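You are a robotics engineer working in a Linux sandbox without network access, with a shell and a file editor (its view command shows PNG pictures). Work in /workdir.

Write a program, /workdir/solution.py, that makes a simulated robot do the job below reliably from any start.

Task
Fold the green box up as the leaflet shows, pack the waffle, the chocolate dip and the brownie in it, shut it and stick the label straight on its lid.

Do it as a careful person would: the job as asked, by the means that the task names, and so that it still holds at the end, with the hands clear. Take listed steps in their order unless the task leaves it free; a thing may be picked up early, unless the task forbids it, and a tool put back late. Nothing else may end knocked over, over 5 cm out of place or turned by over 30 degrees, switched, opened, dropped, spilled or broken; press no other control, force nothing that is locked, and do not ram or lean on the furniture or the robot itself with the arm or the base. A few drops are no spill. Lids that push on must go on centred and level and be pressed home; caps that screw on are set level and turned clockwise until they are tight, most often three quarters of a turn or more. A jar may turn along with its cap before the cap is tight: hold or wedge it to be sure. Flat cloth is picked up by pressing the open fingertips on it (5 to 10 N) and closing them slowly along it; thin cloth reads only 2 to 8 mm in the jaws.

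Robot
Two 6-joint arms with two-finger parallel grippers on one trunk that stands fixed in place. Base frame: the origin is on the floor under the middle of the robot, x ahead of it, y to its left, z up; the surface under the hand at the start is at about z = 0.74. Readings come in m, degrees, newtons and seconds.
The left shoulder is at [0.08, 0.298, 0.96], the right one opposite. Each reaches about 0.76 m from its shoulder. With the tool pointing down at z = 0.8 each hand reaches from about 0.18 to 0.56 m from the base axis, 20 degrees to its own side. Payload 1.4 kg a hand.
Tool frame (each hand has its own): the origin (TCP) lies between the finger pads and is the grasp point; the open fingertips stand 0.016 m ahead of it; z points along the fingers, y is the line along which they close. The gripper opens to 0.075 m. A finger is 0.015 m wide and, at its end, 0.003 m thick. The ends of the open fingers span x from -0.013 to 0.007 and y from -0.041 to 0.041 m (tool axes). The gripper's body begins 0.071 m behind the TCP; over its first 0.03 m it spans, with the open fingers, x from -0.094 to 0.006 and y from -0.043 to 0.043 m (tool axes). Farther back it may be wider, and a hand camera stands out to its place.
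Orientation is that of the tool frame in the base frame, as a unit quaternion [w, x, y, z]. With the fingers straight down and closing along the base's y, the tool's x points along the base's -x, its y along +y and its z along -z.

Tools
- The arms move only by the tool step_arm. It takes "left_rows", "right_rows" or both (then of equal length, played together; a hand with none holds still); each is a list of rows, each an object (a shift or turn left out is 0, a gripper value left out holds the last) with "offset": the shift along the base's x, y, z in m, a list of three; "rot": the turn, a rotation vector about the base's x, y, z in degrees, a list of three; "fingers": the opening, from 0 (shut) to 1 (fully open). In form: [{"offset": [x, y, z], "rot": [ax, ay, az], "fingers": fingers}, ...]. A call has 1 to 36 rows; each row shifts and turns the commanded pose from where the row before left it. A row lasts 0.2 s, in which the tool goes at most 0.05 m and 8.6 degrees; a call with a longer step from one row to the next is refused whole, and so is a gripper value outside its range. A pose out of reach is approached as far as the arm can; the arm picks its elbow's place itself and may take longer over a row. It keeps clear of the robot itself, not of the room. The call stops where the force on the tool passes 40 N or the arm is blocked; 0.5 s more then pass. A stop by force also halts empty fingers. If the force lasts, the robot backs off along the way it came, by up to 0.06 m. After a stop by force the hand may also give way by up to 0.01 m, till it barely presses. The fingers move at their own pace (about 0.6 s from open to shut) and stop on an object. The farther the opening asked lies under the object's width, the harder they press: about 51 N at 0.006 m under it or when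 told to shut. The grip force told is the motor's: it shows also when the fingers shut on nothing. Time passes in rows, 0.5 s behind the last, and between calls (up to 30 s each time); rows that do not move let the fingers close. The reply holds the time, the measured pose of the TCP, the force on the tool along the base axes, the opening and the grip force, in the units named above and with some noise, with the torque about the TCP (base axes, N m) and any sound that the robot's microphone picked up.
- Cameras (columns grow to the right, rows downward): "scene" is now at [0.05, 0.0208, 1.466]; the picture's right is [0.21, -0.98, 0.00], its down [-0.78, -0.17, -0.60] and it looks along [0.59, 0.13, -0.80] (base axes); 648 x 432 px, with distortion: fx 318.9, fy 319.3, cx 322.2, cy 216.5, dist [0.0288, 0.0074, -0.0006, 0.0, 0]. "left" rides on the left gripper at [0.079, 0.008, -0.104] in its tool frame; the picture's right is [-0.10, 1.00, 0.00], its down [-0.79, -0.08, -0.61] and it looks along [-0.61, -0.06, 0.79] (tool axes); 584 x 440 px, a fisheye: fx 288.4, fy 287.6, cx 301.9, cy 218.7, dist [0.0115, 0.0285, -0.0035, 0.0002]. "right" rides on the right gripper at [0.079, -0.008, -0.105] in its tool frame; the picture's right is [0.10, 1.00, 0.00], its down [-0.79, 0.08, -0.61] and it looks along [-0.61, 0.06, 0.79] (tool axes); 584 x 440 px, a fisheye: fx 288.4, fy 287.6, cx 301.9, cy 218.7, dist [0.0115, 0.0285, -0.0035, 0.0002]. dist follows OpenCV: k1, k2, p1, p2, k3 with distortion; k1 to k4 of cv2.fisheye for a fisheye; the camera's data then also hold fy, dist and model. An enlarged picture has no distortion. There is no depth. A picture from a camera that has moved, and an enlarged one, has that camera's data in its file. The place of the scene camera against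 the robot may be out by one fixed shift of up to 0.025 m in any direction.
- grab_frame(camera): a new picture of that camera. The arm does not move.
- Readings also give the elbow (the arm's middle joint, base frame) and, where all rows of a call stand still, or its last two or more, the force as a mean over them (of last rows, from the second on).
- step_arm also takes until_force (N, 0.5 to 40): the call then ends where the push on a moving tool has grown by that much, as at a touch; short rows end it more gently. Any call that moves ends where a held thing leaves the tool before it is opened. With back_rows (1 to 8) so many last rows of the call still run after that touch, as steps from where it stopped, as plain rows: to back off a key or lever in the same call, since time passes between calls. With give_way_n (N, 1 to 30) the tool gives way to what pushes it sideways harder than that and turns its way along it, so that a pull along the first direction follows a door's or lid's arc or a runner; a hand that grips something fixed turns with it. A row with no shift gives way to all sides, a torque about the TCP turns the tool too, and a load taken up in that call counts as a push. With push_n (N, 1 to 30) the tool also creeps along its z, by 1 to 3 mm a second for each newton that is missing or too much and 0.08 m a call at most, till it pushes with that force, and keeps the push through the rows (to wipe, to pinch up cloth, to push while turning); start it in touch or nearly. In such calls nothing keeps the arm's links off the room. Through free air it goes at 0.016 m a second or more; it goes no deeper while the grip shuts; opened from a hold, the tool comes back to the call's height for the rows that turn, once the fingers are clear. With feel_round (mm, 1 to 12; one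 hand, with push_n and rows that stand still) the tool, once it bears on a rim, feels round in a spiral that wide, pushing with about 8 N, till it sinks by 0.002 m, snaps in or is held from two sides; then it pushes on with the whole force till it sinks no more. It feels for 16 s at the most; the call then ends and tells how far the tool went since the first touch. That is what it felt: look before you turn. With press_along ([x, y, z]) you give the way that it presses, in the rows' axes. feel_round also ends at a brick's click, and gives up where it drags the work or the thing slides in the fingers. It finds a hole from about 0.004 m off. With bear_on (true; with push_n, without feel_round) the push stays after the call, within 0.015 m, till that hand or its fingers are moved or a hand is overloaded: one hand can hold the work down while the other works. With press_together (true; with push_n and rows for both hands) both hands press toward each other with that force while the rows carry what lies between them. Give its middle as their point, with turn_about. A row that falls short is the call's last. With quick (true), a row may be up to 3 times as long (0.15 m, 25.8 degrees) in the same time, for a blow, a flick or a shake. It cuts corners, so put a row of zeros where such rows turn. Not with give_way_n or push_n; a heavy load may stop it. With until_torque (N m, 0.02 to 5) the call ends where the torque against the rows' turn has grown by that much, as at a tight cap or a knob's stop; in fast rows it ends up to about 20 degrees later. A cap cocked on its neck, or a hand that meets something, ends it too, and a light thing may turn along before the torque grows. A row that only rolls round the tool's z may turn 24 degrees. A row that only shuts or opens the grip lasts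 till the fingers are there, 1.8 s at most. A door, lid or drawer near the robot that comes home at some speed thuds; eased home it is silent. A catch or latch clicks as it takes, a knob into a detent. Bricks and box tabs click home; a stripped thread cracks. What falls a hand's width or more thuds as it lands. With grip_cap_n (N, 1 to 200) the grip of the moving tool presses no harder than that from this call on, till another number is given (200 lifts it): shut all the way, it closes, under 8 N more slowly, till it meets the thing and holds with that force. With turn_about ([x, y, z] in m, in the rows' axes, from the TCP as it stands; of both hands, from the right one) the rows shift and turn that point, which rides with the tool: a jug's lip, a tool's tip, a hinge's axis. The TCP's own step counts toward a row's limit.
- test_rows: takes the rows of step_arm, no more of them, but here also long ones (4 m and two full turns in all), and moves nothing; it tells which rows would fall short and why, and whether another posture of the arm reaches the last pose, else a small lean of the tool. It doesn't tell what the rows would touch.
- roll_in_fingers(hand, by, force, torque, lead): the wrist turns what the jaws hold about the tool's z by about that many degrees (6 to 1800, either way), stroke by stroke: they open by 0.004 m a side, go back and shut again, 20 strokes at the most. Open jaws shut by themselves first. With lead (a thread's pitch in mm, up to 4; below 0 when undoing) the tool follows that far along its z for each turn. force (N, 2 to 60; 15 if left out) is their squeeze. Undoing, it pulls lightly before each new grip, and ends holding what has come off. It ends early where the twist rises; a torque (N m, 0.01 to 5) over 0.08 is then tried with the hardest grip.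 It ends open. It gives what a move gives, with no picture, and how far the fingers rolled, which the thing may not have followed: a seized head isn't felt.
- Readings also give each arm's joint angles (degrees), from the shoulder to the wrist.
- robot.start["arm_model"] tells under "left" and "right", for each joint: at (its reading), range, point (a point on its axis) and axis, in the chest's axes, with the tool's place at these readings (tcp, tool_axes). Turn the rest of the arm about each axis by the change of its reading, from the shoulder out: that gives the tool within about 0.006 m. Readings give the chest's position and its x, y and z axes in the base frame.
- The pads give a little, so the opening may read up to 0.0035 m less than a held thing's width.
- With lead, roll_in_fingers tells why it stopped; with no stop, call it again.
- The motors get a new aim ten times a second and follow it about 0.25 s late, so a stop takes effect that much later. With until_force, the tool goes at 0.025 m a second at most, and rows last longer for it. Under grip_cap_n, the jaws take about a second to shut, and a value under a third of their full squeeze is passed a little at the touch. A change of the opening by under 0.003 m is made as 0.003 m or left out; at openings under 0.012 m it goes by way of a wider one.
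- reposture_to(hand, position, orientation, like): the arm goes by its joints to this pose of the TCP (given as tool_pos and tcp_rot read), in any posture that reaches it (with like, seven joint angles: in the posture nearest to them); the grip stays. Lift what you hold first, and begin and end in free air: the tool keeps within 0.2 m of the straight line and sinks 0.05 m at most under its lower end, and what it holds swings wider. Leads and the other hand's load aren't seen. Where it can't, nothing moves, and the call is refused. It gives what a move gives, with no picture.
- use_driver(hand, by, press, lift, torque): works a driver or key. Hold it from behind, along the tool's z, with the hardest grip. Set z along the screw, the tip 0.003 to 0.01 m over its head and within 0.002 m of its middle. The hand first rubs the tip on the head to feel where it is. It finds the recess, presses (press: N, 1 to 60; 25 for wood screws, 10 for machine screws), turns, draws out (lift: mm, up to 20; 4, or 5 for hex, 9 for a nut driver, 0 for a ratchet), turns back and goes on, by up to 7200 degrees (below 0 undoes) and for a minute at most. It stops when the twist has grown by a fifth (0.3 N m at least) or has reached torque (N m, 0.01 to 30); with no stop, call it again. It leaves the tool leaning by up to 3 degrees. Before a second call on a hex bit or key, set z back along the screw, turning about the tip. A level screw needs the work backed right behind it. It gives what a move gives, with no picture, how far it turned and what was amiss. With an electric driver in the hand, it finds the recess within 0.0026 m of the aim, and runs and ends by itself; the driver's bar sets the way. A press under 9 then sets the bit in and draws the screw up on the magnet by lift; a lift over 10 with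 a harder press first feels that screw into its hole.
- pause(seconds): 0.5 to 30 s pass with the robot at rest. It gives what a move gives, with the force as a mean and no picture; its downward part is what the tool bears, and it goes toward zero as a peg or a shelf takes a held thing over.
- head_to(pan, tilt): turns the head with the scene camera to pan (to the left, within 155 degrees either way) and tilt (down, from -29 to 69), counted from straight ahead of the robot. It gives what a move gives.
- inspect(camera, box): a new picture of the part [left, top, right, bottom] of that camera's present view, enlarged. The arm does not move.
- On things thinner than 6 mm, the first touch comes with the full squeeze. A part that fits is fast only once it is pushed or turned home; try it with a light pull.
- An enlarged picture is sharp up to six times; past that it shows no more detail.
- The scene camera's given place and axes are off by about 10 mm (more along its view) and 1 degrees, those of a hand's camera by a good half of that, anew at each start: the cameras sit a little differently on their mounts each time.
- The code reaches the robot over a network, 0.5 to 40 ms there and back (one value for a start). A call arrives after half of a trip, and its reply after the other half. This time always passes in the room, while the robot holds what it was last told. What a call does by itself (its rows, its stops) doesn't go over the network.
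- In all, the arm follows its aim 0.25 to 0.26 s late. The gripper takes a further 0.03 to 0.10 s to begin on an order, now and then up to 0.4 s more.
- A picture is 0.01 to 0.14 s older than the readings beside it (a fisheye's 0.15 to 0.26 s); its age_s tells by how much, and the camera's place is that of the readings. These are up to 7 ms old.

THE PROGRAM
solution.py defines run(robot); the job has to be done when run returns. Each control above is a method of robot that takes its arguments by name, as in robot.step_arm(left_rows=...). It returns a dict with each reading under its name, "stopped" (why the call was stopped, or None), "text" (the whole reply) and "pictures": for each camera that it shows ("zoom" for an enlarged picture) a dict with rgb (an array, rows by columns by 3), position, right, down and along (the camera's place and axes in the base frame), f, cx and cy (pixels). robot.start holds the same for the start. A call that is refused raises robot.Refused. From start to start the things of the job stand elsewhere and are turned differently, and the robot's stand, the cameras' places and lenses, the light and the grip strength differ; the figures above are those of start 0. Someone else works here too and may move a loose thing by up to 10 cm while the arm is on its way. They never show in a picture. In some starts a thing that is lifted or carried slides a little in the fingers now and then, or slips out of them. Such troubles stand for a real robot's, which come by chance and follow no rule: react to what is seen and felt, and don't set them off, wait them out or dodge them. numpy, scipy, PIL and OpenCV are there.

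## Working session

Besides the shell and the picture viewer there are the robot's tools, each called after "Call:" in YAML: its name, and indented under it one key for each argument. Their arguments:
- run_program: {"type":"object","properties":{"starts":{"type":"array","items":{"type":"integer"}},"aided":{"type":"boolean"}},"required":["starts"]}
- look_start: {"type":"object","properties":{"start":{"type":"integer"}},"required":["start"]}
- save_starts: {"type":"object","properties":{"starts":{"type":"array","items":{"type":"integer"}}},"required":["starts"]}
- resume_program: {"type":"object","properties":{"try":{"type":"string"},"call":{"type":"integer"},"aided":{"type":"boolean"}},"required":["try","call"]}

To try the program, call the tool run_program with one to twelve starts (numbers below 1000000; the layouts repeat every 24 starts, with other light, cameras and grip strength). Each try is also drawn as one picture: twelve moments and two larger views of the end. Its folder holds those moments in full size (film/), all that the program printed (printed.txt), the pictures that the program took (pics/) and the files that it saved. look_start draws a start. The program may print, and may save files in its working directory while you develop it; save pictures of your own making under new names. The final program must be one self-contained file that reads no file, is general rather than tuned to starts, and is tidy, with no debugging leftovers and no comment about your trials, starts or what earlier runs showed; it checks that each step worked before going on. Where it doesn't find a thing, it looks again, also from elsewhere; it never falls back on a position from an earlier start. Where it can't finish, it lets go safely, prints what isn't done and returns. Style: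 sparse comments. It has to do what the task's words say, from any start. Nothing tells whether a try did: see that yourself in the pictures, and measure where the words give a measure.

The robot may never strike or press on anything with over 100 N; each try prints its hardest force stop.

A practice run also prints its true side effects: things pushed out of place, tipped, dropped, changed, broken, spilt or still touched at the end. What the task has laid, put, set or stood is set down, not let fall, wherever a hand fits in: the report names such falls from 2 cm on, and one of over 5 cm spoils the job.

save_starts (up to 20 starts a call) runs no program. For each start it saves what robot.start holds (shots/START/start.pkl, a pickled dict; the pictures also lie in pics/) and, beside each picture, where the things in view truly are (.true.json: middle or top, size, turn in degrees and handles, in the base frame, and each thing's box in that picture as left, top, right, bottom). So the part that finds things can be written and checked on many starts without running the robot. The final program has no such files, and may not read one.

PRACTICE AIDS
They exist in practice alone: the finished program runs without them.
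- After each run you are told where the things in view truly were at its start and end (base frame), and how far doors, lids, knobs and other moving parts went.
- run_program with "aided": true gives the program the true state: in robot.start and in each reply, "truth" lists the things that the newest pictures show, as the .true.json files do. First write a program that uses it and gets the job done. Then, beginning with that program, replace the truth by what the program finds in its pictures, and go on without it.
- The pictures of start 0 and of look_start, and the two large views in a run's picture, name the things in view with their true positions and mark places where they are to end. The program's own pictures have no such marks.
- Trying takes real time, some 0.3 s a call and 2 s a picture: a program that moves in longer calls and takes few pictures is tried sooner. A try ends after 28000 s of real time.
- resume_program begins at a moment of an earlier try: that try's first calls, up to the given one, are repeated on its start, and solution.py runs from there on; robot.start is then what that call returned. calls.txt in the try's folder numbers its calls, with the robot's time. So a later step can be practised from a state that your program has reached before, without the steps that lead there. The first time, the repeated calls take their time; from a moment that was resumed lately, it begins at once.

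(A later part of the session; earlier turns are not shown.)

Call:
run_program:
  starts: [0,2,4,6,9,13,19]
  aided: true

```text
start 0: the program ran to its end; ended at 492 s after 268 calls; force stops 2, the hardest at 42 N; side effects: waffle box right back ear is still touched; waffle box right front ear is still touched; waffle box left roll is still touched; waffle box left inner is still touched; picture: runs/073_start0/film.png
truly, at the start (base frame, m): green box middle [0.432, 0.085, 0.741], turned -76.0 degrees; waffle middle [0.457, 0.403, 0.749], turned 129.0 degrees; green box inside top [0.435, 0.086, 0.743], turned -76.0 degrees; chocolate dip middle [0.32, 0.573, 0.748], turned -28.0 degrees; brownie middle [0.336, 0.398, 0.748], turned 170.0 degrees; label middle [0.402, -0.283, 0.815], turned -84.0 degrees; label feeder middle [0.439, -0.279, 0.777], turned -84.0 degrees; green box left inner wall middle [0.379, 0.29, 0.741], turned to 0.0 degrees (shut 90.0, open 0.0); green box left front ear middle [0.309, 0.185, 0.741], turned to -0.0 degrees (shut 90.0, open 0.0); green box left wall top middle [0.388, 0.255, 0.741], turned to 0.0 degrees (shut 90.0, open 0.0); green box left outer wall middle [0.397, 0.219, 0.741], turned to 0.0 degrees (shut 90.0, open 0.0); green box left back ear middle [0.491, 0.233, 0.741], turned to 0.0 degrees (shut 90.0, open 0.0); green box front wall middle [0.339, 0.062, 0.741], turned to 0.0 degrees (shut 90.0, open 0.0); green box right inner wall middle [0.485, -0.119, 0.741], turned to 0.0 degrees (shut 90.0, open 0.0); green box back wall middle [0.524, 0.109, 0.741], turned to -0.0 degrees (shut 90.0, open 0.0); green box right front ear middle [0.372, -0.062, 0.741], turned to -0.0 degrees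 (shut 90.0, open 0.0)
truly, at the end (base frame, m): green box middle [0.448, 0.074, 0.741], turned -97.0 degrees; waffle middle [0.468, 0.428, 0.749], turned 129.0 degrees; green box inside top [0.452, 0.073, 0.743], turned -97.0 degrees; brownie middle [0.336, 0.398, 0.748], turned 170.0 degrees; label middle [0.402, -0.283, 0.815], turned -84.0 degrees; green box right back ear middle [0.47, -0.026, 0.774], turned to 97.5 degrees (shut 90.0, open 0.0); green box left back ear middle [0.493, 0.167, 0.774], turned to 94.3 degrees (shut 90.0, open 0.0); green box left wall top middle [0.46, 0.173, 0.812], turned to 47.1 degrees (shut 90.0, open 0.0); green box right front ear middle [0.403, -0.023, 0.773], turned to 87.2 degrees (shut 90.0, open 0.0); green box left outer wall middle [0.46, 0.176, 0.776], turned to 90.4 degrees (shut 90.0, open 0.0); green box right outer wall middle [0.432, -0.06, 0.753], turned to 20.1 degrees (shut 90.0, open 0.0); green box left inner wall middle [0.457, 0.144, 0.834], turned to 6.2 degrees (shut 90.0, open 0.0); green box left lid wing middle [0.523, 0.183, 0.87], turned to -1.1 degrees (shut 90.0, open 0.0); green box right wall top middle [0.428, -0.095, 0.767], turned to 24.4 degrees (shut 90.0, open 0.0); green box left front ear middle [0.427, 0.176, 0.773], turned to 91.7 degrees (shut 90.0, open 0.0); green box right inner wall middle [0.425, -0.118, 0.795], turned to 5.6 degrees (shut 90.0, open 0.0)
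truly, parts that move: green box left inner wall turns from 90 (shut) to 0 (open) degrees: 0 at the start, 0 to 17 on the way, 6.2 at the end; green box left front ear turns from 90 (shut) to 0 (open) degrees: -0 at the start, -78.9 to 172 on the way, 91.7 at the end; green box left wall top turns from 90 (shut) to 0 (open) degrees: 0 at the start, -0.2 to 75.4 on the way, 47.1 at the end; green box left outer wall turns from 90 (shut) to 0 (open) degrees: 0 at the start, -0.1 to 90.4 on the way, 90.4 at the end; green box left back ear turns from 90 (shut) to 0 (open) degrees: 0 at the start, 0 to 172 on the way, 94.3 at the end; green box front wall turns from 90 (shut) to 0 (open) degrees: 0 at the start, 0 to 162 on the way, 92.1 at the end; green box right inner wall turns from 90 (shut) to 0 (open) degrees: 0 at the start, 0 to 18.2 on the way, 5.6 at the end; green box back wall turns from 90 (shut) to 0 (open) degrees: -0 at the start, -0 to 92.2 on the way, 92.2 at the end

start 2: the program ran to its end; ended at 468 s after 263 calls; force stops 0; side effects: waffle box right back ear is still touched; waffle box left side is still touched; waffle box left inner is still touched; waffle box front is still touched; waffle box right front ear is still touched; picture: runs/073_start2/film.png
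truly, at the start (base frame, m): green box middle [0.404, -0.057, 0.741], turned -89.0 degrees; waffle middle [0.737, 0.215, 0.749], turned 39.0 degrees; green box inside top [0.408, -0.057, 0.743], turned -89.0 degrees; chocolate dip middle [0.379, 0.241, 0.748], turned -14.0 degrees; brownie middle [0.619, 0.247, 0.748], turned 58.0 degrees; label middle [0.387, -0.423, 0.815], turned -121.0 degrees; green box right front ear middle [0.312, -0.186, 0.741], turned to -0.0 degrees (shut 90.0, open 0.0); green box right outer wall middle [0.406, -0.194, 0.741], turned to 0.0 degrees (shut 90.0, open 0.0); green box right wall top middle [0.407, -0.232, 0.741], turned to 0.0 degrees (shut 90.0, open 0.0); green box right inner wall middle [0.407, -0.268, 0.741], turned to 0.0 degrees (shut 90.0, open 0.0); green box front wall middle [0.309, -0.058, 0.741], turned to 0.0 degrees (shut 90.0, open 0.0); green box right back ear middle [0.5, -0.183, 0.741], turned to 0.0 degrees (shut 90.0, open 0.0); green box back wall middle [0.5, -0.055, 0.741], turned to -0.0 degrees (shut 90.0, open 0.0); green box right lid wing middle [0.596, -0.171, 0.741], turned to 0.0 degrees (shut 90.0, open 0.0); green box left front ear middle [0.308, 0.069, 0.741], turned to -0.0 degrees (shut 90.0, open 0.0); label feeder middle [0.42, -0.442, 0.777], turned -121.0 degrees
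truly, at the end (base frame, m): green box middle [0.414, 0.037, 0.741], turned -94.0 degrees; waffle middle [0.737, 0.215, 0.749], turned 39.0 degrees; green box inside top [0.418, 0.037, 0.743], turned -94.0 degrees; chocolate dip middle [0.374, 0.347, 0.748], turned -15.0 degrees; brownie middle [0.619, 0.247, 0.748], turned 58.0 degrees; label middle [0.387, -0.423, 0.815], turned -121.0 degrees; green box left outer wall middle [0.422, 0.14, 0.776], turned to 90.0 degrees (shut 90.0, open 0.0); green box left inner wall middle [0.421, 0.134, 0.778], turned to 111.5 degrees (shut 90.0, open 0.0); green box left front ear middle [0.388, 0.139, 0.774], turned to 89.6 degrees (shut 90.0, open 0.0); green box right back ear middle [0.441, -0.061, 0.774], turned to 97.5 degrees (shut 90.0, open 0.0); green box right front ear middle [0.374, -0.062, 0.774], turned to 85.1 degrees (shut 90.0, open 0.0); green box left wall top middle [0.421, 0.137, 0.811], turned to 68.6 degrees (shut 90.0, open 0.0); green box right outer wall middle [0.405, -0.098, 0.754], turned to 21.4 degrees (shut 90.0, open 0.0); green box right wall top middle [0.403, -0.131, 0.769], turned to 24.9 degrees (shut 90.0, open 0.0); green box right inner wall middle [0.401, -0.155, 0.797], turned to 5.0 degrees (shut 90.0, open 0.0); green box right lid wing middle [0.466, -0.084, 0.87], turned to 0.7 degrees (shut 90.0, open 0.0)
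truly, parts that move: green box right front ear turns from 90 (shut) to 0 (open) degrees: -0 at the start, -78.9 to 172 on the way, 85.1 at the end; green box right outer wall turns from 90 (shut) to 0 (open) degrees: 0 at the start, 0 to 70.4 on the way, 21.4 at the end; green box right wall top turns from 90 (shut) to 0 (open) degrees: 0 at the start, 0 to 52.1 on the way, 24.9 at the end; green box right inner wall turns from 90 (shut) to 0 (open) degrees: 0 at the start, 0 to 17.6 on the way, 5 at the end; green box front wall turns from 90 (shut) to 0 (open) degrees: 0 at the start, 0 to 162.1 on the way, 91.8 at the end; green box right back ear turns from 90 (shut) to 0 (open) degrees: 0 at the start, 0 to 172 on the way, 97.5 at the end; green box back wall turns from 90 (shut) to 0 (open) degrees: -0 at the start, -0 to 92 on the way, 91.6 at the end; green box right lid wing turns from 90 (shut) to 0 (open) degrees: 0 at the start, 0 to 0.7 on the way, 0.7 at the end

start 4: the program ran to its end; ended at 665 s after 377 calls; force stops 1, the hardest at 40 N; side effects: waffle box is still touched; picture: runs/073_start4/film.png
truly, at the start (base frame, m): green box middle [0.465, -0.068, 0.741], turned -49.0 degrees; waffle middle [0.615, 0.276, 0.749], turned -153.0 degrees; green box inside top [0.468, -0.066, 0.743], turned -49.0 degrees; chocolate dip middle [0.406, 0.312, 0.748], turned 69.0 degrees; brownie middle [0.42, 0.2, 0.748], turned 177.0 degrees; label middle [0.491, -0.455, 0.815], turned -99.0 degrees; green box left inner wall middle [0.327, 0.092, 0.741], turned to 0.0 degrees (shut 90.0, open 0.0); green box left wall top middle [0.351, 0.064, 0.741], turned to 0.0 degrees (shut 90.0, open 0.0); label feeder middle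 [0.528, -0.461, 0.777], turned -99.0 degrees; green box left outer wall middle [0.375, 0.036, 0.741], turned to 0.0 degrees (shut 90.0, open 0.0); green box left front ear middle [0.31, -0.033, 0.741], turned to -0.0 degrees (shut 90.0, open 0.0); green box left back ear middle [0.453, 0.09, 0.741], turned to 0.0 degrees (shut 90.0, open 0.0); green box left lid wing middle [0.532, 0.145, 0.741], turned to 0.0 degrees (shut 90.0, open 0.0); green box front wall middle [0.393, -0.13, 0.741], turned to 0.0 degrees (shut 90.0, open 0.0); green box back wall middle [0.537, -0.006, 0.741], turned to -0.0 degrees (shut 90.0, open 0.0); green box right front ear middle [0.477, -0.226, 0.741], turned to -0.0 degrees (shut 90.0, open 0.0)
truly, at the end (base frame, m): green box middle [0.442, 0.048, 0.741], turned -92.0 degrees; waffle middle [0.583, 0.313, 0.749], turned -153.0 degrees; green box inside top [0.446, 0.048, 0.743], turned -92.0 degrees; chocolate dip middle [0.4, 0.371, 0.748], turned 69.0 degrees; brownie middle [0.401, 0.45, 0.748], turned 176.0 degrees; label middle [0.491, -0.455, 0.815], turned -99.0 degrees; green box front wall middle [0.376, 0.05, 0.775], turned to 81.9 degrees (shut 90.0, open 0.0); green box left front ear middle [0.407, 0.149, 0.778], turned to 90.5 degrees (shut 90.0, open 0.0); green box back wall middle [0.538, 0.044, 0.741], turned to 0.0 degrees (shut 90.0, open 0.0); green box left outer wall middle [0.447, 0.18, 0.76], turned to 33.0 degrees (shut 90.0, open 0.0); green box left back ear middle [0.54, 0.142, 0.769], turned to 94.6 degrees (shut 90.0, open 0.0); green box left wall top middle [0.448, 0.21, 0.782], turned to 23.3 degrees (shut 90.0, open 0.0); green box right front ear middle [0.4, -0.051, 0.778], turned to 90.4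 degrees (shut 90.0, open 0.0); green box right back ear middle [0.533, -0.052, 0.769], turned to 97.5 degrees (shut 90.0, open 0.0); green box left inner wall middle [0.449, 0.228, 0.814], turned to 5.4 degrees (shut 90.0, open 0.0); green box right outer wall middle [0.438, -0.085, 0.759], turned to 30.4 degrees (shut 90.0, open 0.0)
truly, parts that move: green box left inner wall turns from 90 (shut) to 0 (open) degrees: 0 at the start, 0 to 17 on the way, 5.4 at the end; green box left wall top turns from 90 (shut) to 0 (open) degrees: 0 at the start, -0.3 to 48.6 on the way, 23.3 at the end; green box left outer wall turns from 90 (shut) to 0 (open) degrees: 0 at the start, -0.3 to 70.1 on the way, 33 at the end; green box left front ear turns from 90 (shut) to 0 (open) degrees: -0 at the start, -17.2 to 172 on the way, 90.5 at the end; green box left back ear turns from 90 (shut) to 0 (open) degrees: 0 at the start, 0 to 172 on the way, 94.6 at the end; green box left lid wing turns from 90 (shut) to 0 (open) degrees: 0 at the start, 0 to 0 on the way, 0 at the end; green box front wall turns from 90 (shut) to 0 (open) degrees: 0 at the start, 0 to 141.8 on the way, 81.9 at the end; green box back wall turns from 90 (shut) to 0 (open) degrees: -0 at the start, -0 to -0 on the way, 0 at the end

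start 6: the program ran to its end; ended at 528 s after 291 calls; force stops 2, the hardest at 63 N; side effects: waffle box right back ear is still touched; waffle box left side is still touched; waffle box left inner is still touched; waffle box front is still touched; waffle box right front ear is still touched; picture: runs/073_start6/film.png
truly, at the start (base frame, m): green box middle [0.464, 0.207, 0.741], turned 160.0 degrees; waffle middle [0.487, 0.477, 0.749], turned 83.0 degrees; green box inside top [0.463, 0.203, 0.743], turned 160.0 degrees; chocolate dip middle [0.34, 0.428, 0.748], turned -86.0 degrees; brownie middle [0.276, 0.526, 0.748], turned -27.0 degrees; label middle [0.31, -0.199, 0.815], turned -95.0 degrees; green box right lid wing middle [0.289, 0.069, 0.741], turned to 0.0 degrees (shut 90.0, open 0.0); green box lid middle [0.399, 0.029, 0.741], turned to -0.0 degrees (shut 90.0, open 0.0); green box right back ear middle [0.312, 0.162, 0.741], turned to 0.0 degrees (shut 90.0, open 0.0); green box tuck flap middle [0.368, -0.056, 0.741], turned to -0.0 degrees (shut 90.0, open 0.0); green box back wall middle [0.432, 0.117, 0.741], turned to -0.0 degrees (shut 90.0, open 0.0); green box right outer wall middle [0.335, 0.254, 0.741], turned to 0.0 degrees (shut 90.0, open 0.0); label feeder middle [0.348, -0.202, 0.777], turned -95.0 degrees; green box right wall top middle [0.3, 0.267, 0.741], turned to 0.0 degrees (shut 90.0, open 0.0); green box right inner wall middle [0.266, 0.28, 0.741], turned to 0.0 degrees (shut 90.0, open 0.0); green box left lid wing middle [0.509, -0.012, 0.741], turned to 0.0 degrees (shut 90.0, open 0.0)
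truly, at the end (base frame, m): green box middle [0.428, 0.114, 0.741], turned -95.0 degrees; green box inside top [0.432, 0.114, 0.743], turned -95.0 degrees; chocolate dip middle [0.34, 0.428, 0.748], turned -86.0 degrees; brownie middle [0.276, 0.526, 0.748], turned -27.0 degrees; label middle [0.31, -0.199, 0.815], turned -95.0 degrees; green box left front ear middle [0.399, 0.217, 0.777], turned to 89.6 degrees (shut 90.0, open 0.0); green box left outer wall middle [0.437, 0.217, 0.776], turned to 90.0 degrees (shut 90.0, open 0.0); green box left inner wall middle [0.436, 0.211, 0.778], turned to 110.7 degrees (shut 90.0, open 0.0); green box right back ear middle [0.453, 0.013, 0.774], turned to 93.0 degrees (shut 90.0, open 0.0); green box right front ear middle [0.381, 0.012, 0.777], turned to 78.1 degrees (shut 90.0, open 0.0); green box right outer wall middle [0.416, -0.02, 0.757], turned to 26.3 degrees (shut 90.0, open 0.0); green box left wall top middle [0.437, 0.214, 0.811], turned to 69.3 degrees (shut 90.0, open 0.0); green box left back ear middle [0.47, 0.211, 0.774], turned to 89.6 degrees (shut 90.0, open 0.0); green box right wall top middle [0.414, -0.052, 0.774], turned to 22.3 degrees (shut 90.0, open 0.0); green box right inner wall middle [0.412, -0.075, 0.803], turned to 2.1 degrees (shut 90.0, open 0.0); green box right lid wing middle [0.477, -0.008, 0.87], turned to 0.7 degrees (shut 90.0, open 0.0)
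truly, parts that move: green box right lid wing turns from 90 (shut) to 0 (open) degrees: 0 at the start, 0 to 0.7 on the way, 0.7 at the end; green box lid turns from 90 (shut) to 0 (open) degrees: -0 at the start, -0.1 to -0 on the way, -0.1 at the end; green box right back ear turns from 90 (shut) to 0 (open) degrees: 0 at the start, 0 to 172 on the way, 93 at the end; green box tuck flap turns from 90 (shut) to 0 (open) degrees: -0 at the start, -0 to -0 on the way, 0 at the end; green box back wall turns from 90 (shut) to 0 (open) degrees: -0 at the start, -0 to 88.9 on the way, 88.9 at the end; green box right outer wall turns from 90 (shut) to 0 (open) degrees: 0 at the start, 0 to 68 on the way, 26.3 at the end; green box right wall top turns from 90 (shut) to 0 (open) degrees: 0 at the start, -0.2 to 47 on the way, 22.3 at the end; green box right inner wall turns from 90 (shut) to 0 (open) degrees: 0 at the start, -0.7 to 14.2 on the way, 2.1 at the end

start 9: the program ran to its end; ended at 459 s after 259 calls; force stops 0; side effects: waffle box right back ear is still touched; waffle box left side is still touched; waffle box left inner is still touched; waffle box front is still touched; waffle box left roll is still touched; picture: runs/073_start9/film.png
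truly, at the start (base frame, m): green box middle [0.397, -0.025, 0.741], turned -87.0 degrees; waffle middle [0.607, 0.253, 0.749], turned -78.0 degrees; green box inside top [0.401, -0.025, 0.743], turned -87.0 degrees; chocolate dip middle [0.5, 0.401, 0.748], turned 154.0 degrees; brownie middle [0.375, 0.326, 0.748], turned -4.0 degrees; label middle [0.546, -0.444, 0.815], turned -97.0 degrees; green box right front ear middle [0.31, -0.158, 0.741], turned to -0.0 degrees (shut 90.0, open 0.0); green box front wall middle [0.301, -0.031, 0.741], turned to 0.0 degrees (shut 90.0, open 0.0); green box right outer wall middle [0.405, -0.163, 0.741], turned to 0.0 degrees (shut 90.0, open 0.0); green box right wall top middle [0.407, -0.2, 0.741], turned to 0.0 degrees (shut 90.0, open 0.0); green box right inner wall middle [0.409, -0.237, 0.741], turned to 0.0 degrees (shut 90.0, open 0.0); green box right back ear middle [0.498, -0.147, 0.741], turned to 0.0 degrees (shut 90.0, open 0.0); green box back wall middle [0.492, -0.02, 0.741], turned to -0.0 degrees (shut 90.0, open 0.0); green box left front ear middle [0.295, 0.096, 0.741], turned to -0.0 degrees (shut 90.0, open 0.0); green box left outer wall middle [0.389, 0.112, 0.741], turned to 0.0 degrees (shut 90.0, open 0.0); green box left wall top middle [0.386, 0.149, 0.741], turned to 0.0 degrees (shut 90.0, open 0.0)
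truly, at the end (base frame, m): green box middle [0.425, 0.037, 0.741], turned -92.0 degrees; waffle middle [0.581, 0.301, 0.749], turned -78.0 degrees; green box inside top [0.429, 0.037, 0.743], turned -92.0 degrees; brownie middle [0.375, 0.326, 0.748], turned -4.0 degrees; label middle [0.546, -0.444, 0.815], turned -97.0 degrees; green box left outer wall middle [0.428, 0.141, 0.776], turned to 90.0 degrees (shut 90.0, open 0.0); green box left inner wall middle [0.428, 0.134, 0.778], turned to 110.8 degrees (shut 90.0, open 0.0); green box left front ear middle [0.394, 0.139, 0.775], turned to 89.6 degrees (shut 90.0, open 0.0); green box right back ear middle [0.455, -0.06, 0.774], turned to 98.0 degrees (shut 90.0, open 0.0); green box right front ear middle [0.387, -0.064, 0.775], turned to 85.4 degrees (shut 90.0, open 0.0); green box left wall top middle [0.428, 0.137, 0.811], turned to 69.3 degrees (shut 90.0, open 0.0); green box left back ear middle [0.461, 0.136, 0.774], turned to 89.6 degrees (shut 90.0, open 0.0); green box right outer wall middle [0.42, -0.095, 0.759], turned to 30.8 degrees (shut 90.0, open 0.0); green box right wall top middle [0.419, -0.126, 0.779], turned to 22.2 degrees (shut 90.0, open 0.0); green box right inner wall middle [0.419, -0.146, 0.811], turned to 5.9 degrees (shut 90.0, open 0.0); green box right lid wing middle [0.481, -0.082, 0.87], turned to 0.7 degrees (shut 90.0, open 0.0)
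truly, parts that move: green box right front ear turns from 90 (shut) to 0 (open) degrees: -0 at the start, -78.9 to 172 on the way, 85.4 at the end; green box front wall turns from 90 (shut) to 0 (open) degrees: 0 at the start, 0 to 162.1 on the way, 92.1 at the end; green box right outer wall turns from 90 (shut) to 0 (open) degrees: 0 at the start, 0 to 71.6 on the way, 30.8 at the end; green box right wall top turns from 90 (shut) to 0 (open) degrees: 0 at the start, 0 to 46.8 on the way, 22.2 at the end; green box right inner wall turns from 90 (shut) to 0 (open) degrees: 0 at the start, 0 to 18.5 on the way, 5.9 at the end; green box right back ear turns from 90 (shut) to 0 (open) degrees: 0 at the start, 0 to 172 on the way, 98 at the end; green box back wall turns from 90 (shut) to 0 (open) degrees: -0 at the start, -0 to 92.2 on the way, 92.2 at the end; green box left front ear turns from 90 (shut) to 0 (open) degrees: -0 at the start, -78.9 to 172 on the way, 89.6 at the end

start 13: the program ran to its end; ended at 613 s after 345 calls; force stops 0; side effects: waffle box right back ear is still touched; waffle box left side is still touched; waffle box left inner is still touched; waffle box right front ear is still touched; waffle box left roll is still touched; picture: runs/073_start13/film.png
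truly, at the start (base frame, m): green box middle [0.551, 0.025, 0.741], turned 59.0 degrees; waffle middle [0.537, 0.402, 0.749], turned -91.0 degrees; green box inside top [0.547, 0.027, 0.743], turned 59.0 degrees; chocolate dip middle [0.41, 0.321, 0.748], turned 25.0 degrees; label middle [0.44, -0.296, 0.815], turned -92.0 degrees; green box tuck flap middle [0.311, 0.169, 0.741], turned to -0.0 degrees (shut 90.0, open 0.0); green box lid middle [0.388, 0.123, 0.741], turned to -0.0 degrees (shut 90.0, open 0.0); green box right lid wing middle [0.449, 0.223, 0.741], turned to 0.0 degrees (shut 90.0, open 0.0); green box left lid wing middle [0.327, 0.022, 0.741], turned to 0.0 degrees (shut 90.0, open 0.0); green box left back ear middle [0.404, -0.036, 0.741], turned to 0.0 degrees (shut 90.0, open 0.0); green box back wall middle [0.469, 0.074, 0.741], turned to -0.0 degrees (shut 90.0, open 0.0); green box right back ear middle [0.536, 0.183, 0.741], turned to 0.0 degrees (shut 90.0, open 0.0); green box left inner wall middle [0.441, -0.156, 0.741], turned to 0.0 degrees (shut 90.0, open 0.0); green box left wall top middle [0.46, -0.125, 0.741], turned to 0.0 degrees (shut 90.0, open 0.0); green box left outer wall middle [0.479, -0.093, 0.741], turned to 0.0 degrees (shut 90.0, open 0.0); green box right outer wall middle [0.622, 0.142, 0.741], turned to 0.0 degrees (shut 90.0, open 0.0)
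truly, at the end (base frame, m): green box middle [0.441, 0.052, 0.741], turned -90.0 degrees; waffle middle [0.527, 0.45, 0.749], turned -90.0 degrees; green box inside top [0.445, 0.052, 0.743], turned -90.0 degrees; chocolate dip middle [0.425, 0.382, 0.748], turned 26.0 degrees; brownie middle [0.736, 0.359, 0.748], turned -4.0 degrees; label middle [0.44, -0.296, 0.815], turned -92.0 degrees; green box left outer wall middle [0.441, 0.155, 0.776], turned to 90.3 degrees (shut 90.0, open 0.0); green box left inner wall middle [0.441, 0.148, 0.778], turned to 110.0 degrees (shut 90.0, open 0.0); green box right back ear middle [0.475, -0.043, 0.774], turned to 99.7 degrees (shut 90.0, open 0.0); green box right front ear middle [0.409, -0.051, 0.774], turned to 85.0 degrees (shut 90.0, open 0.0); green box left wall top middle [0.441, 0.151, 0.811], turned to 70.0 degrees (shut 90.0, open 0.0); green box left back ear middle [0.474, 0.152, 0.774], turned to 89.9 degrees (shut 90.0, open 0.0); green box right outer wall middle [0.442, -0.084, 0.753], turned to 20.0 degrees (shut 90.0, open 0.0); green box right wall top middle [0.442, -0.118, 0.767], turned to 24.2 degrees (shut 90.0, open 0.0); green box right inner wall middle [0.442, -0.142, 0.795], turned to 4.5 degrees (shut 90.0, open 0.0); green box right lid wing middle [0.501, -0.065, 0.87], turned to 0.7 degrees (shut 90.0, open 0.0)
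truly, parts that move: green box tuck flap turns from 90 (shut) to 0 (open) degrees: -0 at the start, -0 to -0 on the way, 0 at the end; green box lid turns from 90 (shut) to 0 (open) degrees: -0 at the start, -0.8 to -0 on the way, -0.8 at the end; green box right lid wing turns from 90 (shut) to 0 (open) degrees: 0 at the start, 0 to 0.8 on the way, 0.7 at the end; green box left lid wing turns from 90 (shut) to 0 (open) degrees: 0 at the start, 0 to 0.1 on the way, 0.1 at the end; green box left back ear turns from 90 (shut) to 0 (open) degrees: 0 at the start, 0 to 172 on the way, 89.9 at the end; green box back wall turns from 90 (shut) to 0 (open) degrees: -0 at the start, -0 to 90.9 on the way, 90.9 at the end; green box right back ear turns from 90 (shut) to 0 (open) degrees: 0 at the start, 0 to 172 on the way, 99.7 at the end; green box left inner wall turns from 90 (shut) to 0 (open) degrees: 0 at the start, 0 to 113 on the way, 110 at the end

start 19: the program ran to its end; ended at 434 s after 243 calls; force stops 1, the hardest at 40 N; side effects: waffle box right back ear is still touched; waffle box front is still touched; waffle box left inner is still touched; picture: runs/073_start19/film.png
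truly, at the start (base frame, m): green box middle [0.455, -0.081, 0.741], turned -119.0 degrees; waffle middle [0.627, 0.272, 0.749], turned 133.0 degrees; green box inside top [0.458, -0.083, 0.743], turned -119.0 degrees; chocolate dip middle [0.495, 0.284, 0.748], turned 61.0 degrees; brownie middle [0.396, 0.412, 0.748], turned 42.0 degrees; label middle [0.522, -0.446, 0.815], turned -98.0 degrees; green box right front ear middle [0.311, -0.147, 0.741], turned to -0.0 degrees (shut 90.0, open 0.0); green box front wall middle [0.372, -0.035, 0.741], turned to 0.0 degrees (shut 90.0, open 0.0); green box right outer wall middle [0.389, -0.201, 0.741], turned to 0.0 degrees (shut 90.0, open 0.0); green box right wall top middle [0.37, -0.234, 0.741], turned to 0.0 degrees (shut 90.0, open 0.0); green box right inner wall middle [0.353, -0.266, 0.741], turned to 0.0 degrees (shut 90.0, open 0.0); green box left front ear middle [0.434, 0.076, 0.741], turned to -0.0 degrees (shut 90.0, open 0.0); green box right back ear middle [0.476, -0.238, 0.741], turned to 0.0 degrees (shut 90.0, open 0.0); green box back wall middle [0.539, -0.127, 0.741], turned to -0.0 degrees (shut 90.0, open 0.0); green box left outer wall middle [0.521, 0.039, 0.741], turned to 0.0 degrees (shut 90.0, open 0.0); green box left wall top middle [0.539, 0.072, 0.741], turned to 0.0 degrees (shut 90.0, open 0.0)
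truly, at the end (base frame, m): green box middle [0.436, 0.03, 0.741], turned -97.0 degrees; waffle middle [0.627, 0.272, 0.749], turned 133.0 degrees; green box inside top [0.44, 0.029, 0.743], turned -97.0 degrees; chocolate dip middle [0.479, 0.375, 0.748], turned 61.0 degrees; brownie middle [0.396, 0.412, 0.748], turned 42.0 degrees; label middle [0.522, -0.446, 0.815], turned -98.0 degrees; green box left inner wall middle [0.447, 0.114, 0.778], turned to 61.1 degrees (shut 90.0, open 0.0); green box right back ear middle [0.457, -0.07, 0.774], turned to 97.9 degrees (shut 90.0, open 0.0); green box right front ear middle [0.387, -0.068, 0.776], turned to 83.8 degrees (shut 90.0, open 0.0); green box left outer wall middle [0.449, 0.133, 0.776], turned to 89.1 degrees (shut 90.0, open 0.0); green box right outer wall middle [0.419, -0.103, 0.756], turned to 25.6 degrees (shut 90.0, open 0.0); green box left wall top middle [0.449, 0.13, 0.809], turned to 97.0 degrees (shut 90.0, open 0.0); green box right wall top middle [0.415, -0.136, 0.774], turned to 26.0 degrees (shut 90.0, open 0.0); green box front wall middle [0.373, 0.038, 0.775], turned to 85.5 degrees (shut 90.0, open 0.0); green box back wall middle [0.497, 0.022, 0.776], turned to 91.2 degrees (shut 90.0, open 0.0); green box right inner wall middle [0.413, -0.155, 0.805], turned to 7.2 degrees (shut 90.0, open 0.0)
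truly, parts that move: green box right front ear turns from 90 (shut) to 0 (open) degrees: -0 at the start, -78.9 to 172 on the way, 83.8 at the end; green box front wall turns from 90 (shut) to 0 (open) degrees: 0 at the start, 0 to 162.1 on the way, 85.5 at the end; green box right outer wall turns from 90 (shut) to 0 (open) degrees: 0 at the start, -0.1 to 67 on the way, 25.6 at the end; green box right wall top turns from 90 (shut) to 0 (open) degrees: 0 at the start, -0.2 to 53.6 on the way, 26 at the end; green box right inner wall turns from 90 (shut) to 0 (open) degrees: 0 at the start, 0 to 19.8 on the way, 7.2 at the end; green box left front ear turns from 90 (shut) to 0 (open) degrees: -0 at the start, -78.9 to 172 on the way, 89.4 at the end; green box right back ear turns from 90 (shut) to 0 (open) degrees: 0 at the start, 0 to 172 on the way, 97.9 at the end; green box back wall turns from 90 (shut) to 0 (open) degrees: -0 at the start, -0 to 91.4 on the way, 91.2 at the end
```

```bash
cd /workdir; cat tmp/lg.sh; for s in 0 2 9 19; do echo "=== $s"; awk '/== lock_sides/{f=1} f' runs/073_start$s/log.txt | cut -c1-260; done
```

```text
#!/bin/bash
# lg.sh RUN from-pattern [width]
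sed -n "/$2/,\$p" /workdir/runs/$1*/log.txt | grep -v CKPT | sed 's/box \[[^]]*\] -\?[0-9]* tilt/t/' | cut -c1-${3:-230}
=== 0
[232] == lock_sides
[247] look back [424.  83.] -90 F=92 B=92 lid=-1 feL=92? beL=94 oL=33? tL=30? iL=5? feR=88 beR=98 oR=32 tR=24 iR=6 wR=1
[247] CKPT free call 247
[252] STOPPED stopped in row 10 (left hand): the force on the tool passed its limit at 42 N (the readings are from after the stop); the commanded pose is now the measured one
[254] shut box [0.43, 0.079, 0.741] -90 tilt 0 | feL=92 beL=94 oL=90 tL=70 iL=10 wL=-2 feR=88 beR=97 oR=32 tR=24 l tip [-94.7  -5.9  72.5] err [-5.7  1.3 -0.1] F [-1. -1.  3.] w0
[256] STOPPED stopped in row 13 (left hand): the force on the tool passed its limit at 42 N (the readings are from after the stop); the commanded pose is now the measured one
[259] leaned 0 box [0.45, 0.074, 0.741] -99 tilt 0 | feL=92 beL=94 oL=90 tL=72 iL=11 wL=-2 feR=87 beR=99 oR=20 tR=24 l tip [-84.4  67.7  70.6] err [15.6 56.7 54.6] F [-0. -0. 12.] w0
[260] palm 0 box [0.45, 0.074, 0.741] -99 tilt 0 | feL=92 beL=94 oL=90 tL=72 iL=10 wL=-2 feR=87 beR=99 oR=20 tR=24 l tip [-82.8  74.4  68.3] err [17.2 63.4 58.3] F [-2. -0. 19.] w0
[261] palm 0 box [0.45, 0.074, 0.741] -99 tilt 0 | feL=92 beL=94 oL=89 tL=73 iL=10 wL=-2 feR=87 beR=99 oR=20 tR=24 l tip [-83.   74.4  66. ] err [17.  63.4 56. ] F [-2.  0. 23.] w0
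[262] STOPPED stopped in row 3 (left hand): the arm was blocked; the commanded pose is now the measured one
[263] palm 0 box [0.448, 0.074, 0.741] -97 tilt 0 | feL=92 beL=94 oL=90 tL=57 iL=7 wL=-1 feR=87 beR=98 oR=20 tR=24 l tip [-84.8  78.9  77.4] err [-0.4  1.8  0.9] F [-1. -2.  5.] w0
[264] STOPPED stopped in row 30 (left hand): the arm was blocked; the commanded pose is now the measured one
[265] palm 0 box [0.448, 0.074, 0.741] -97 tilt 0 | feL=92 beL=94 oL=90 tL=50 iL=6 wL=-1 feR=87 beR=97 oR=20 tR=24 l tip [-88.7  80.7  75.6] err [-0.1  2.4  1.2] F [-2. -3.  5.] w0
[267] TROUBLE the left side is not locked ['Traceback (most recent call last):', "    note('==',name); getattr(j,name)(); ckpt(j,name)", '  File "solution.py", line 1681, in lock_sides']
[268] end box [0.448, 0.074, 0.741] -97 tilt 0 | feL=92 beL=94 oL=90 tL=47 iL=6 wL=-1 feR=87 beR=98 oR=20 tR=24 
[268] CKPT end call 268
=== 2
[230] == lock_sides
[247] look back [413.  42.] -92 F=92 B=92 lid=-1 feL=90? beL=95 oL=34? tL=29? iL=4? feR=87 beR=99 oR=24 tR=25 iR=5 wR=1
[247] CKPT free call 247
[254] shut box [0.412, 0.038, 0.742] -92 tilt 0 | feL=90 beL=90 oL=90 tL=68 iL=112 feR=86 beR=98 oR=25 tR=25 iR=5 l tip [-98.2  -4.5  13.8] err [-4.6  0.5 -4.5] F [-6. -2.  7.] w14
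[258] leaned 0 box [0.413, 0.037, 0.741] -93 tilt 0 | feL=90 beL=90 oL=90 tL=68 iL=112 feR=86 beR=98 oR=24 tR=25 iR=5 l tip [-99.2  -0.5  15.4] err [  0.8 -11.5  -0.6] F [-0. -7. 14.] w9
[259] palm 0 box [0.414, 0.037, 0.741] -94 tilt 0 | feL=90 beL=90 oL=90 tL=69 iL=111 feR=85 beR=98 oR=22 tR=25 iR=5 l tip [-98.2   1.5  13. ] err [ 1.8 -9.5  3. ] F [-3. -9. 30.] w9
[260] palm 0 box [0.414, 0.037, 0.741] -94 tilt 0 | feL=90 beL=90 oL=90 tL=69 iL=111 feR=85 beR=98 oR=22 tR=25 iR=5 l tip [-97.1   1.4  12.8] err [ 2.9 -9.6  2.8] F [-2. -9. 35.] w9
[262] TROUBLE the left side is not locked ['Traceback (most recent call last):', "    note('==',name); getattr(j,name)(); ckpt(j,name)", '  File "solution.py", line 1681, in lock_sides']
[263] end box [0.414, 0.037, 0.741] -94 tilt 0 | feL=90 beL=90 oL=90 tL=69 iL=112 feR=85 beR=98 oR=21 tR=25 iR=5 
[263] CKPT end call 263
=== 9
[226] == lock_sides
[238] TEXT ['the right forearm leant on something, up to 4 N']
[243] look back [421.  46.] -90 F=92 B=92 lid=-1 feL=92? beL=96 oL=33? tL=23? iL=7? feR=88 beR=100 oR=32 tR=22 iR=6 wR=1
[243] CKPT free call 243
[250] shut box [0.423, 0.038, 0.742] -91 tilt 0 | feL=90 beL=90 oL=90 tL=64 iL=116 feR=87 beR=99 oR=32 tR=22 iR=6 l tip [-100.2   -3.9   15.1] err [-6.5  1.1 -3.3] F [-7. -4.  6.] w16
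[254] leaned 0 box [0.424, 0.037, 0.741] -92 tilt 0 | feL=90 beL=90 oL=90 tL=65 iL=115 feR=86 beR=98 oR=31 tR=22 iR=6 l tip [-100.2   -0.3   11.5] err [ -0.2 -11.3  -4.5] F [-1. -4. 11.] w9
[255] palm 0 box [0.425, 0.037, 0.741] -92 tilt 0 | feL=90 beL=90 oL=90 tL=68 iL=112 feR=86 beR=98 oR=31 tR=22 iR=6 l tip [-99.1   2.   10.8] err [ 0.9 -9.   0.8] F [ -3. -10.  28.] w9
[256] palm 0 box [0.425, 0.037, 0.741] -92 tilt 0 | feL=90 beL=90 oL=90 tL=69 iL=111 feR=85 beR=98 oR=31 tR=22 iR=6 l tip [-99.4   1.2   8.6] err [ 0.6 -9.8 -1.4] F [-1. -7. 32.] w9
[258] TROUBLE the left side is not locked ['Traceback (most recent call last):', "    note('==',name); getattr(j,name)(); ckpt(j,name)", '  File "solution.py", line 1681, in lock_sides']
[259] end box [0.425, 0.037, 0.741] -92 tilt 0 | feL=90 beL=90 oL=90 tL=69 iL=111 feR=85 beR=98 oR=31 tR=22 iR=6 
[259] CKPT end call 259
=== 19
[211] == lock_sides
[224] look back [423.  40.] -94 F=92 B=91 lid=-1 feL=92? beL=96 oL=29? tL=27? iL=6? feR=88 beR=100 oR=29 tR=26 iR=7 wR=1
[224] CKPT free call 224
[230] STOPPED stopped in row 1 (left hand): the force on the tool passed its limit at 40 N (the readings are from after the stop); the commanded pose is now the measured one
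[232] shut box [0.436, 0.029, 0.741] -97 tilt 0 | feL=92 beL=94 oL=88 tL=87 iL=14 wL=-1 feR=85 beR=98 oR=26 tR=26 l tip [-71.5  25.6  70.7] err [-1.2 -2.8  0.6] F [-1.  1.  1.] w0
[236] leaned 0 box [0.436, 0.03, 0.741] -97 tilt 0 | F=91 feL=90 beL=90 oL=89 tL=98 iL=54 feR=85 beR=98 oR=26 tR=26 l tip [-67.5  14.2  35.8] err [32.5  3.2 19.8] F [ 5. -3. 11.] w0
[237] palm 0 box [0.436, 0.03, 0.741] -97 tilt 0 | F=91 feL=90 beL=90 oL=89 tL=98 iL=52 feR=85 beR=98 oR=26 tR=26 l tip [-64.9  15.8  29.2] err [35.1  4.8 19.2] F [ 4. -6. 25.] w0
[238] palm 0 box [0.436, 0.03, 0.741] -97 tilt 0 | F=91 feL=90 beL=90 oL=89 tL=98 iL=57 feR=85 beR=98 oR=26 tR=26 l tip [-55.6  13.   18.8] err [44.4  2.   8.8] F [ 9. -0. 22.] w0
[239] palm 0 box [0.436, 0.03, 0.741] -97 tilt 0 | F=91 feL=90 beL=90 oL=89 tL=98 iL=57 feR=85 beR=98 oR=26 tR=26 l tip [-55.9  12.   15.5] err [44.1  1.   5.5] F [ 8.  1. 27.] w0
[240] palm 0 box [0.436, 0.03, 0.741] -97 tilt 0 | F=90 feL=90 beL=90 oL=89 tL=98 iL=58 feR=85 beR=98 oR=26 tR=26 l tip [-55.7  12.6  15.7] err [44.3  1.6  5.7] F [ 8.  1. 31.] w0
[242] TROUBLE the left side is not locked ['Traceback (most recent call last):', "    note('==',name); getattr(j,name)(); ckpt(j,name)", '  File "solution.py", line 1681, in lock_sides']
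[243] end box [0.436, 0.03, 0.741] -97 tilt 0 | F=86 feL=89 beL=90 oL=89 tL=97 iL=61 feR=84 beR=98 oR=26 tR=26 
[243] CKPT end call 243
```

```bash
cd /workdir && tmp/lg.sh 072_start13 "lock_sides\|free" 250 | head -40; for s in 6 13; do echo "=== $s"; tmp/lg.sh 073_start$s "== lock_sides" 250; done; echo; tmp/lg.sh 073_start4 "== fold_left" 200
```

```text
[308] shut t 0 | feL=90 beL=90 oL=90 tL=69 iL=111 feR=91 beR=99 oR=30 tR=21 iR=1 l tip [-103.9   -7.1   20.3] err [-10.4  -2.1   1.1] F [-7. -2.  7.] w17
[311] down 0 t 0 | feL=90 beL=90 oL=90 tL=78 iL=102 feR=91 beR=99 oR=30 tR=21 iR=1 l tip [-101.3   -8.8   16.1] err [-1.3 -3.8 -5.9] F [ 1.  1. 11.] w10
[315] TEXT ['heard: click, click']
[318] leaned t 0 | feL=90 beL=90 oL=90 tL=80 iL=101 feR=87 beR=96 oR=30 tR=21 iR=1 l tip [-103.9   12.2   14.4] err [-3.9 -9.8 -7.6] F [-1. -5. -1.] w10
[320] palm 2 t 0 | feL=90 beL=90 oL=90 tL=91 iL=89 feR=87 beR=96 oR=30 tR=21 iR=1 l tip [-104.1   12.4   10.1] err [-4.1 -9.6  6.1] F [ -2. -10.  32.] w9
[329] look [440.  59.] -92 F=87 B=86 feL=90 beL=90 oL=90 tL=91 iL=89 feR=87? beR=95 oR=30? tR=21? iR=1? wR=1?
[336] shut t 0 | feL=90 beL=90 oL=90 tL=91 iL=89 feR=90 beR=90 oR=90 tR=70 iR=110 r tip [99.8 -0.6 20. ] err [6.3 4.4 0.8] F [ 5. -1.  6.] w16
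[339] down 0 t 0 | feL=90 beL=90 oL=90 tL=91 iL=89 feR=90 beR=90 oR=90 tR=79 iR=101 r tip [97.5 -6.3 15.3] err [-2.5 -1.3 -6.7] F [-2.  1. 13.] w9
[346] leaned t 0 | feL=90 beL=90 oL=90 tL=91 iL=89 feR=90 beR=90 oR=90 tR=80 iR=101 r tip [98.   9.4 14.3] err [ -2.  -12.6  -7.7] F [ 0. -8. -2.] w9
[347] TEXT ['heard: click, click']
[348] palm 2 t 0 | feL=90 beL=90 oL=90 tL=91 iL=89 feR=90 beR=90 oR=90 tR=80 iR=100 r tip [97.5 13.1 13.8] err [-2.5 -8.9  9.8] F [  2. -13.  26.] w9
[360] look [449.  64.] -89 F=89? B=86? feL=90 beL=90 oL=90 tL=90 iL=89 feR=90? beR=90? oR=90? tR=80? iR=99? wR=1?
[361] end t 0 | feL=90 beL=90 oL=90 tL=90 iL=89 
=== 6
[260] == lock_sides
[275] look back [418. 113.] -93 F=92 B=89 feL=93? beL=94 oL=34? tL=29? iL=6? feR=88 beR=98 oR=28 tR=22 iR=2 wR=1
[282] shut t 0 | feL=90 beL=90 oL=90 tL=67 iL=113 feR=85 beR=97 oR=28 tR=22 iR=2 l tip [-100.5  -14.3   11. ] err [-6.8 -9.3 -7.4] F [-5. -3.  7.] w16
[286] leaned 0 t 0 | feL=90 beL=90 oL=90 tL=69 iL=111 feR=81 beR=95 oR=26 tR=22 iR=2 l tip [-101.1   -6.5   10.9] err [ -1.1 -17.5  -5.1] F [ 0. -6. 12.] w10
[287] palm 0 t 0 | feL=90 beL=90 oL=90 tL=69 iL=111 feR=79 beR=94 oR=26 tR=22 iR=2 l tip [-100.9   -2.     8.3] err [ -0.9 -13.   -1.7] F [-4. -7. 29.] w10
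[288] palm 0 t 0 | feL=90 beL=90 oL=90 tL=69 iL=111 feR=79 beR=93 oR=26 tR=22 iR=2 l tip [-101.6   -2.2    7.4] err [ -1.6 -13.2  -2.6] F [-3. -7. 36.] w9
[290] TROUBLE the left side is not locked ['Traceback (most recent call last):', "    note('==',name); getattr(j,name)(); ckpt(j,name)", '  File "solution.py", line 1681, in lock_sides']
[291] end t 0 | feL=90 beL=90 oL=90 tL=69 iL=111 feR=78 beR=93 oR=26 tR=22 iR=2 
=== 13
[311] == lock_sides
[328] look back [434.  56.] -88 F=92 B=91 lid=-1 feL=91? beL=94 oL=25? tL=25? iL=3? feR=88 beR=101 oR=30 tR=24 iR=5 wR=1
[335] shut t 0 | feL=90 beL=90 oL=90 tL=68 iL=112 feR=86 beR=100 oR=29 tR=24 iR=4 l tip [-101.6   -5.8   15.8] err [-8.  -0.8 -2.5] F [-7. -2.  6.] w15
[339] leaned 0 t 0 | feL=90 beL=90 oL=90 tL=67 iL=113 feR=86 beR=100 oR=23 tR=24 iR=4 l tip [-101.7    1.3   16.5] err [-1.7 -9.7  0.5] F [-1. -7. 11.] w9
[340] palm 0 t 0 | feL=90 beL=90 oL=90 tL=68 iL=112 feR=85 beR=100 oR=21 tR=24 iR=4 l tip [-100.1    5.1   15.4] err [-0.1 -5.9  5.4] F [-2. -7. 25.] w9
[341] palm 0 t 0 | feL=90 beL=90 oL=90 tL=69 iL=111 feR=85 beR=100 oR=21 tR=24 iR=4 l tip [-100.8    3.7   11.5] err [-0.8 -7.3  1.5] F [-2. -7. 29.] w9
[342] palm 0 t 0 | feL=90 beL=90 oL=90 tL=70 iL=110 feR=85 beR=100 oR=20 tR=24 iR=4 l tip [-101.7    1.7   10.1] err [-1.7 -9.3  0.1] F [-0. -7. 34.] w9
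[344] TROUBLE the left side is not locked ['Traceback (most recent call last):', "    note('==',name); getattr(j,name)(); ckpt(j,name)", '  File "solution.py", line 1681, in lock_sides']
[345] end t 0 | feL=90 beL=90 oL=90 tL=70 iL=110 feR=85 beR=100 oR=20 tR=24 iR=4 

[142] == fold_left
[146] look [421.  44.] -88 
[156] flat t 0 | beL=172 l tip [-22.7  87.8  10. ] err [-1.8  3.8  1.8] F [-1. -2.  9.] w75
[159] look bearL [421.  44.] -88 beL=95
[170] look fearL [421.  44.] -88 feL=11? beL=95
[179] look front [421.  44.] -88 F=24 feL=29? beL=95
[183] look fearL [421.  44.] -88 F=17 feL=10? beL=95
[190] STOPPED stopped in row 4 (right hand): the force on the tool passed its limit at 40 N (the readings are from after the stop); the commanded pose is now the measured one
[197] flat t 0 | F=102 feL=9 beL=95 tL=1 beR=1 l tip [-45.2 -36.7  -1.9] err [ -5.2 -28.7 -18.3] F [ 2. -8. 25.] w0
[201] look front [446.  44.] -93 F=62 feL=10 beL=95 tL=1? beR=1
[210] flat t 0 | F=142 feL=-17 beL=95 tL=1 feR=-14 beR=1 l tip [-39.5 -20.9  31.8] err [  0.5 -12.8  15.4] F [ -1. -12.  26.] w0
[214] look front [447.  44.] -93 F=81 feL=-3 beL=95 tL=1? feR=-1 beR=1
[223] flat t 0 | F=52 feL=172 tL=1 feR=-1 beR=1 l tip [-70.  -62.8  13.6] err [-5.  -5.2  2.6] F [-1.  6.  1.] w0
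[226] look fearL [447.  44.] -93 F=65 feL=91 beL=95 tL=1? feR=-1 beR=1
[236] up t 0 | F=65 feL=91 oL=70 tL=40 iL=11 feR=-1 beR=1 l tip [-54.8  -2.3 124.3] err [-7.1 -2.3  3.2] F [-2. -6. -1.] w75
[239] look outerL [447.  44.] -93 F=65 feL=91 beL=95 oL=34 tL=24? iL=6? feR=-1 beR=1
[242] == fold_right
[246] look [448.  44.] -93 F=65 feL=91 beL=95 oL=34 tL=24 iL=6 feR=-1 beR=1
[259] flat t 0 | F=65 feL=91 beL=95 oL=33 tL=23 wR=1 r tip [26.6 83.3  3.4] err [ 5.6 -0.7 -4.8] F [-2.  2. 10.] w75
[262] look bearR [448.  44.] -93 F=65 feL=91 beL=95 oL=33 tL=23 iL=6 feR=-1 wR=1?
[273] flat t 0 | F=65 feL=91 beL=95 oL=33 tL=23 wR=1 r tip [28.3 81.7  3.2] err [ 7.4 -2.3 -5. ] F [-0.  0.  8.] w75
[276] look bearR [448.  44.] -93 F=65 feL=91 beL=95 oL=33 tL=23 iL=6 feR=-1 wR=1?
[289] flat t 0 | F=65 feL=90 beL=95 oL=33 beR=18 wR=1 r tip [110.6  85.5   6.9] err [89.6  1.5 -1.3] F [12.  0. 15.] w75
[292] look bearR [448.  44.] -92 F=65 feL=90 beL=95 oL=33 tL=23 iL=5 feR=-1 beR=25 wR=1?
[299] flat t 0 | F=65 feL=90 beL=95 oL=33 tL=23 beR=172 wR=1 r tip [27.4 87.   8. ] err [ 6.4  3.  -0.2] F [-1.  1.  8.] w75
[302] look bearR [448.  44.] -92 F=65 feL=90 beL=95 oL=33 tL=23 iL=5 feR=-1 beR=98 wR=1?
[309] flat t 0 | F=59 feL=90 beL=95 oL=33 tL=23 feR=172 beR=98 r tip [ 71.4 -59.4   8. ] err [ 6.4 -1.8 -3. ] F [-0.  7.  1.] w0
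[312] look fearR [448.  44.] -92 F=65 feL=90 beL=95 oL=33 tL=23 iL=5 feR=90 beR=98 wR=1?
[325] up t 0 | F=65 feL=90 beL=95 oL=33 tL=23 iL=5 feR=90 beR=98 oR=1 r tip [ 55.5  -6.4 109.3] err [  7.9  -6.4 -11.8] F [-1.  2. -1.] w75
[328] look outerR [449.  44.] -92 F=65 feL=90 beL=95 oL=33 tL=23 iL=5 feR=90 beR=98 oR=1 wR=1?
[340] up t 0 | F=65 feL=90 beL=95 oL=33 tL=23 iL=5 feR=90 beR=98 r tip [ 56.   -4.7 108.2] err [  8.4  -4.7 -12.9] F [-1.  2. -2.] w75
[343] look outerR [449.  44.] -92 F=65 feL=90 beL=95 oL=33 tL=23 iL=5 feR=90 beR=98 tR=16? iR=3? wR=1?
[353] up t 0 | F=65 feL=90 beL=95 oL=33 tL=23 feR=90 oR=65 tR=47 iR=14 r tip [ 62.1  -4.2 110.7] err [ 14.5  -4.2 -10.4] F [ 0. -0. -1.] w75
[356] look outerR [449.  44.] -92 F=65 feL=90 beL=95 oL=33 tL=23 iL=5 feR=90 beR=98 oR=30 tR=24? iR=6? wR=1?
[358] righted t 0 | F=92 feL=90 beL=95 oL=33 tL=23 feR=90 oR=30 tR=24 iR=6 r tip [ 70.1 -64.7  41.5] err [ 5.1  3.3 -3.5] F [ 2. -3.  0.] w0
[361] look front [449.  44.] -92 F=82 feL=90 beL=95 oL=33 tL=23 iL=5 feR=90 beR=98 oR=30 tR=24? iR=6? wR=1?
[363] righted t 0 | F=92 feL=90 beL=95 oL=33 tL=23 feR=90 oR=30 tR=24 iR=6 r tip [ 70.2 -64.9  42.2] err [ 5.2  3.1 -2.8] F [ 2. -4.  2.] w0
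[366] look front [449.  44.] -92 F=82 feL=90 beL=95 oL=33 tL=23 iL=5 feR=90 beR=98 oR=30 tR=24? iR=6? wR=1?
[368] righted t 0 | F=92 feL=90 beL=95 oL=33 tL=23 feR=90 oR=30 tR=24 iR=6 r tip [ 69.9 -65.4  41.9] err [ 4.9  2.6 -3.1] F [ 3. -4.  1.] w0
[371] look front [449.  44.] -92 F=82 feL=90 beL=95 oL=33 tL=23 iL=5 feR=90 beR=98 oR=30 tR=24? iR=6? wR=1?
[373] righted t 0 | F=92 feL=90 beL=95 oL=33 tL=23 feR=90 oR=30 tR=24 iR=6 r tip [ 69.9 -65.4  41.7] err [ 4.9  2.6 -3.3] F [ 2. -3.  0.] w0
[376] look front [449.  44.] -92 F=82 feL=90 beL=95 oL=33 tL=23 iL=5 feR=90 beR=98 oR=30 tR=24? iR=6? wR=1?
[376] TROUBLE the box's front panel stays at 82 degrees ['                     ~~~~~~~~~~~~~~~^^', '    self.until(self.right_front_wall, R, "front", 84)', '  File "solution.py", line 1644, in until']
[377] end t 0 | F=82 feL=90 beL=95 oL=33 tL=23 iL=5 feR=90 beR=98 oR=30 
```

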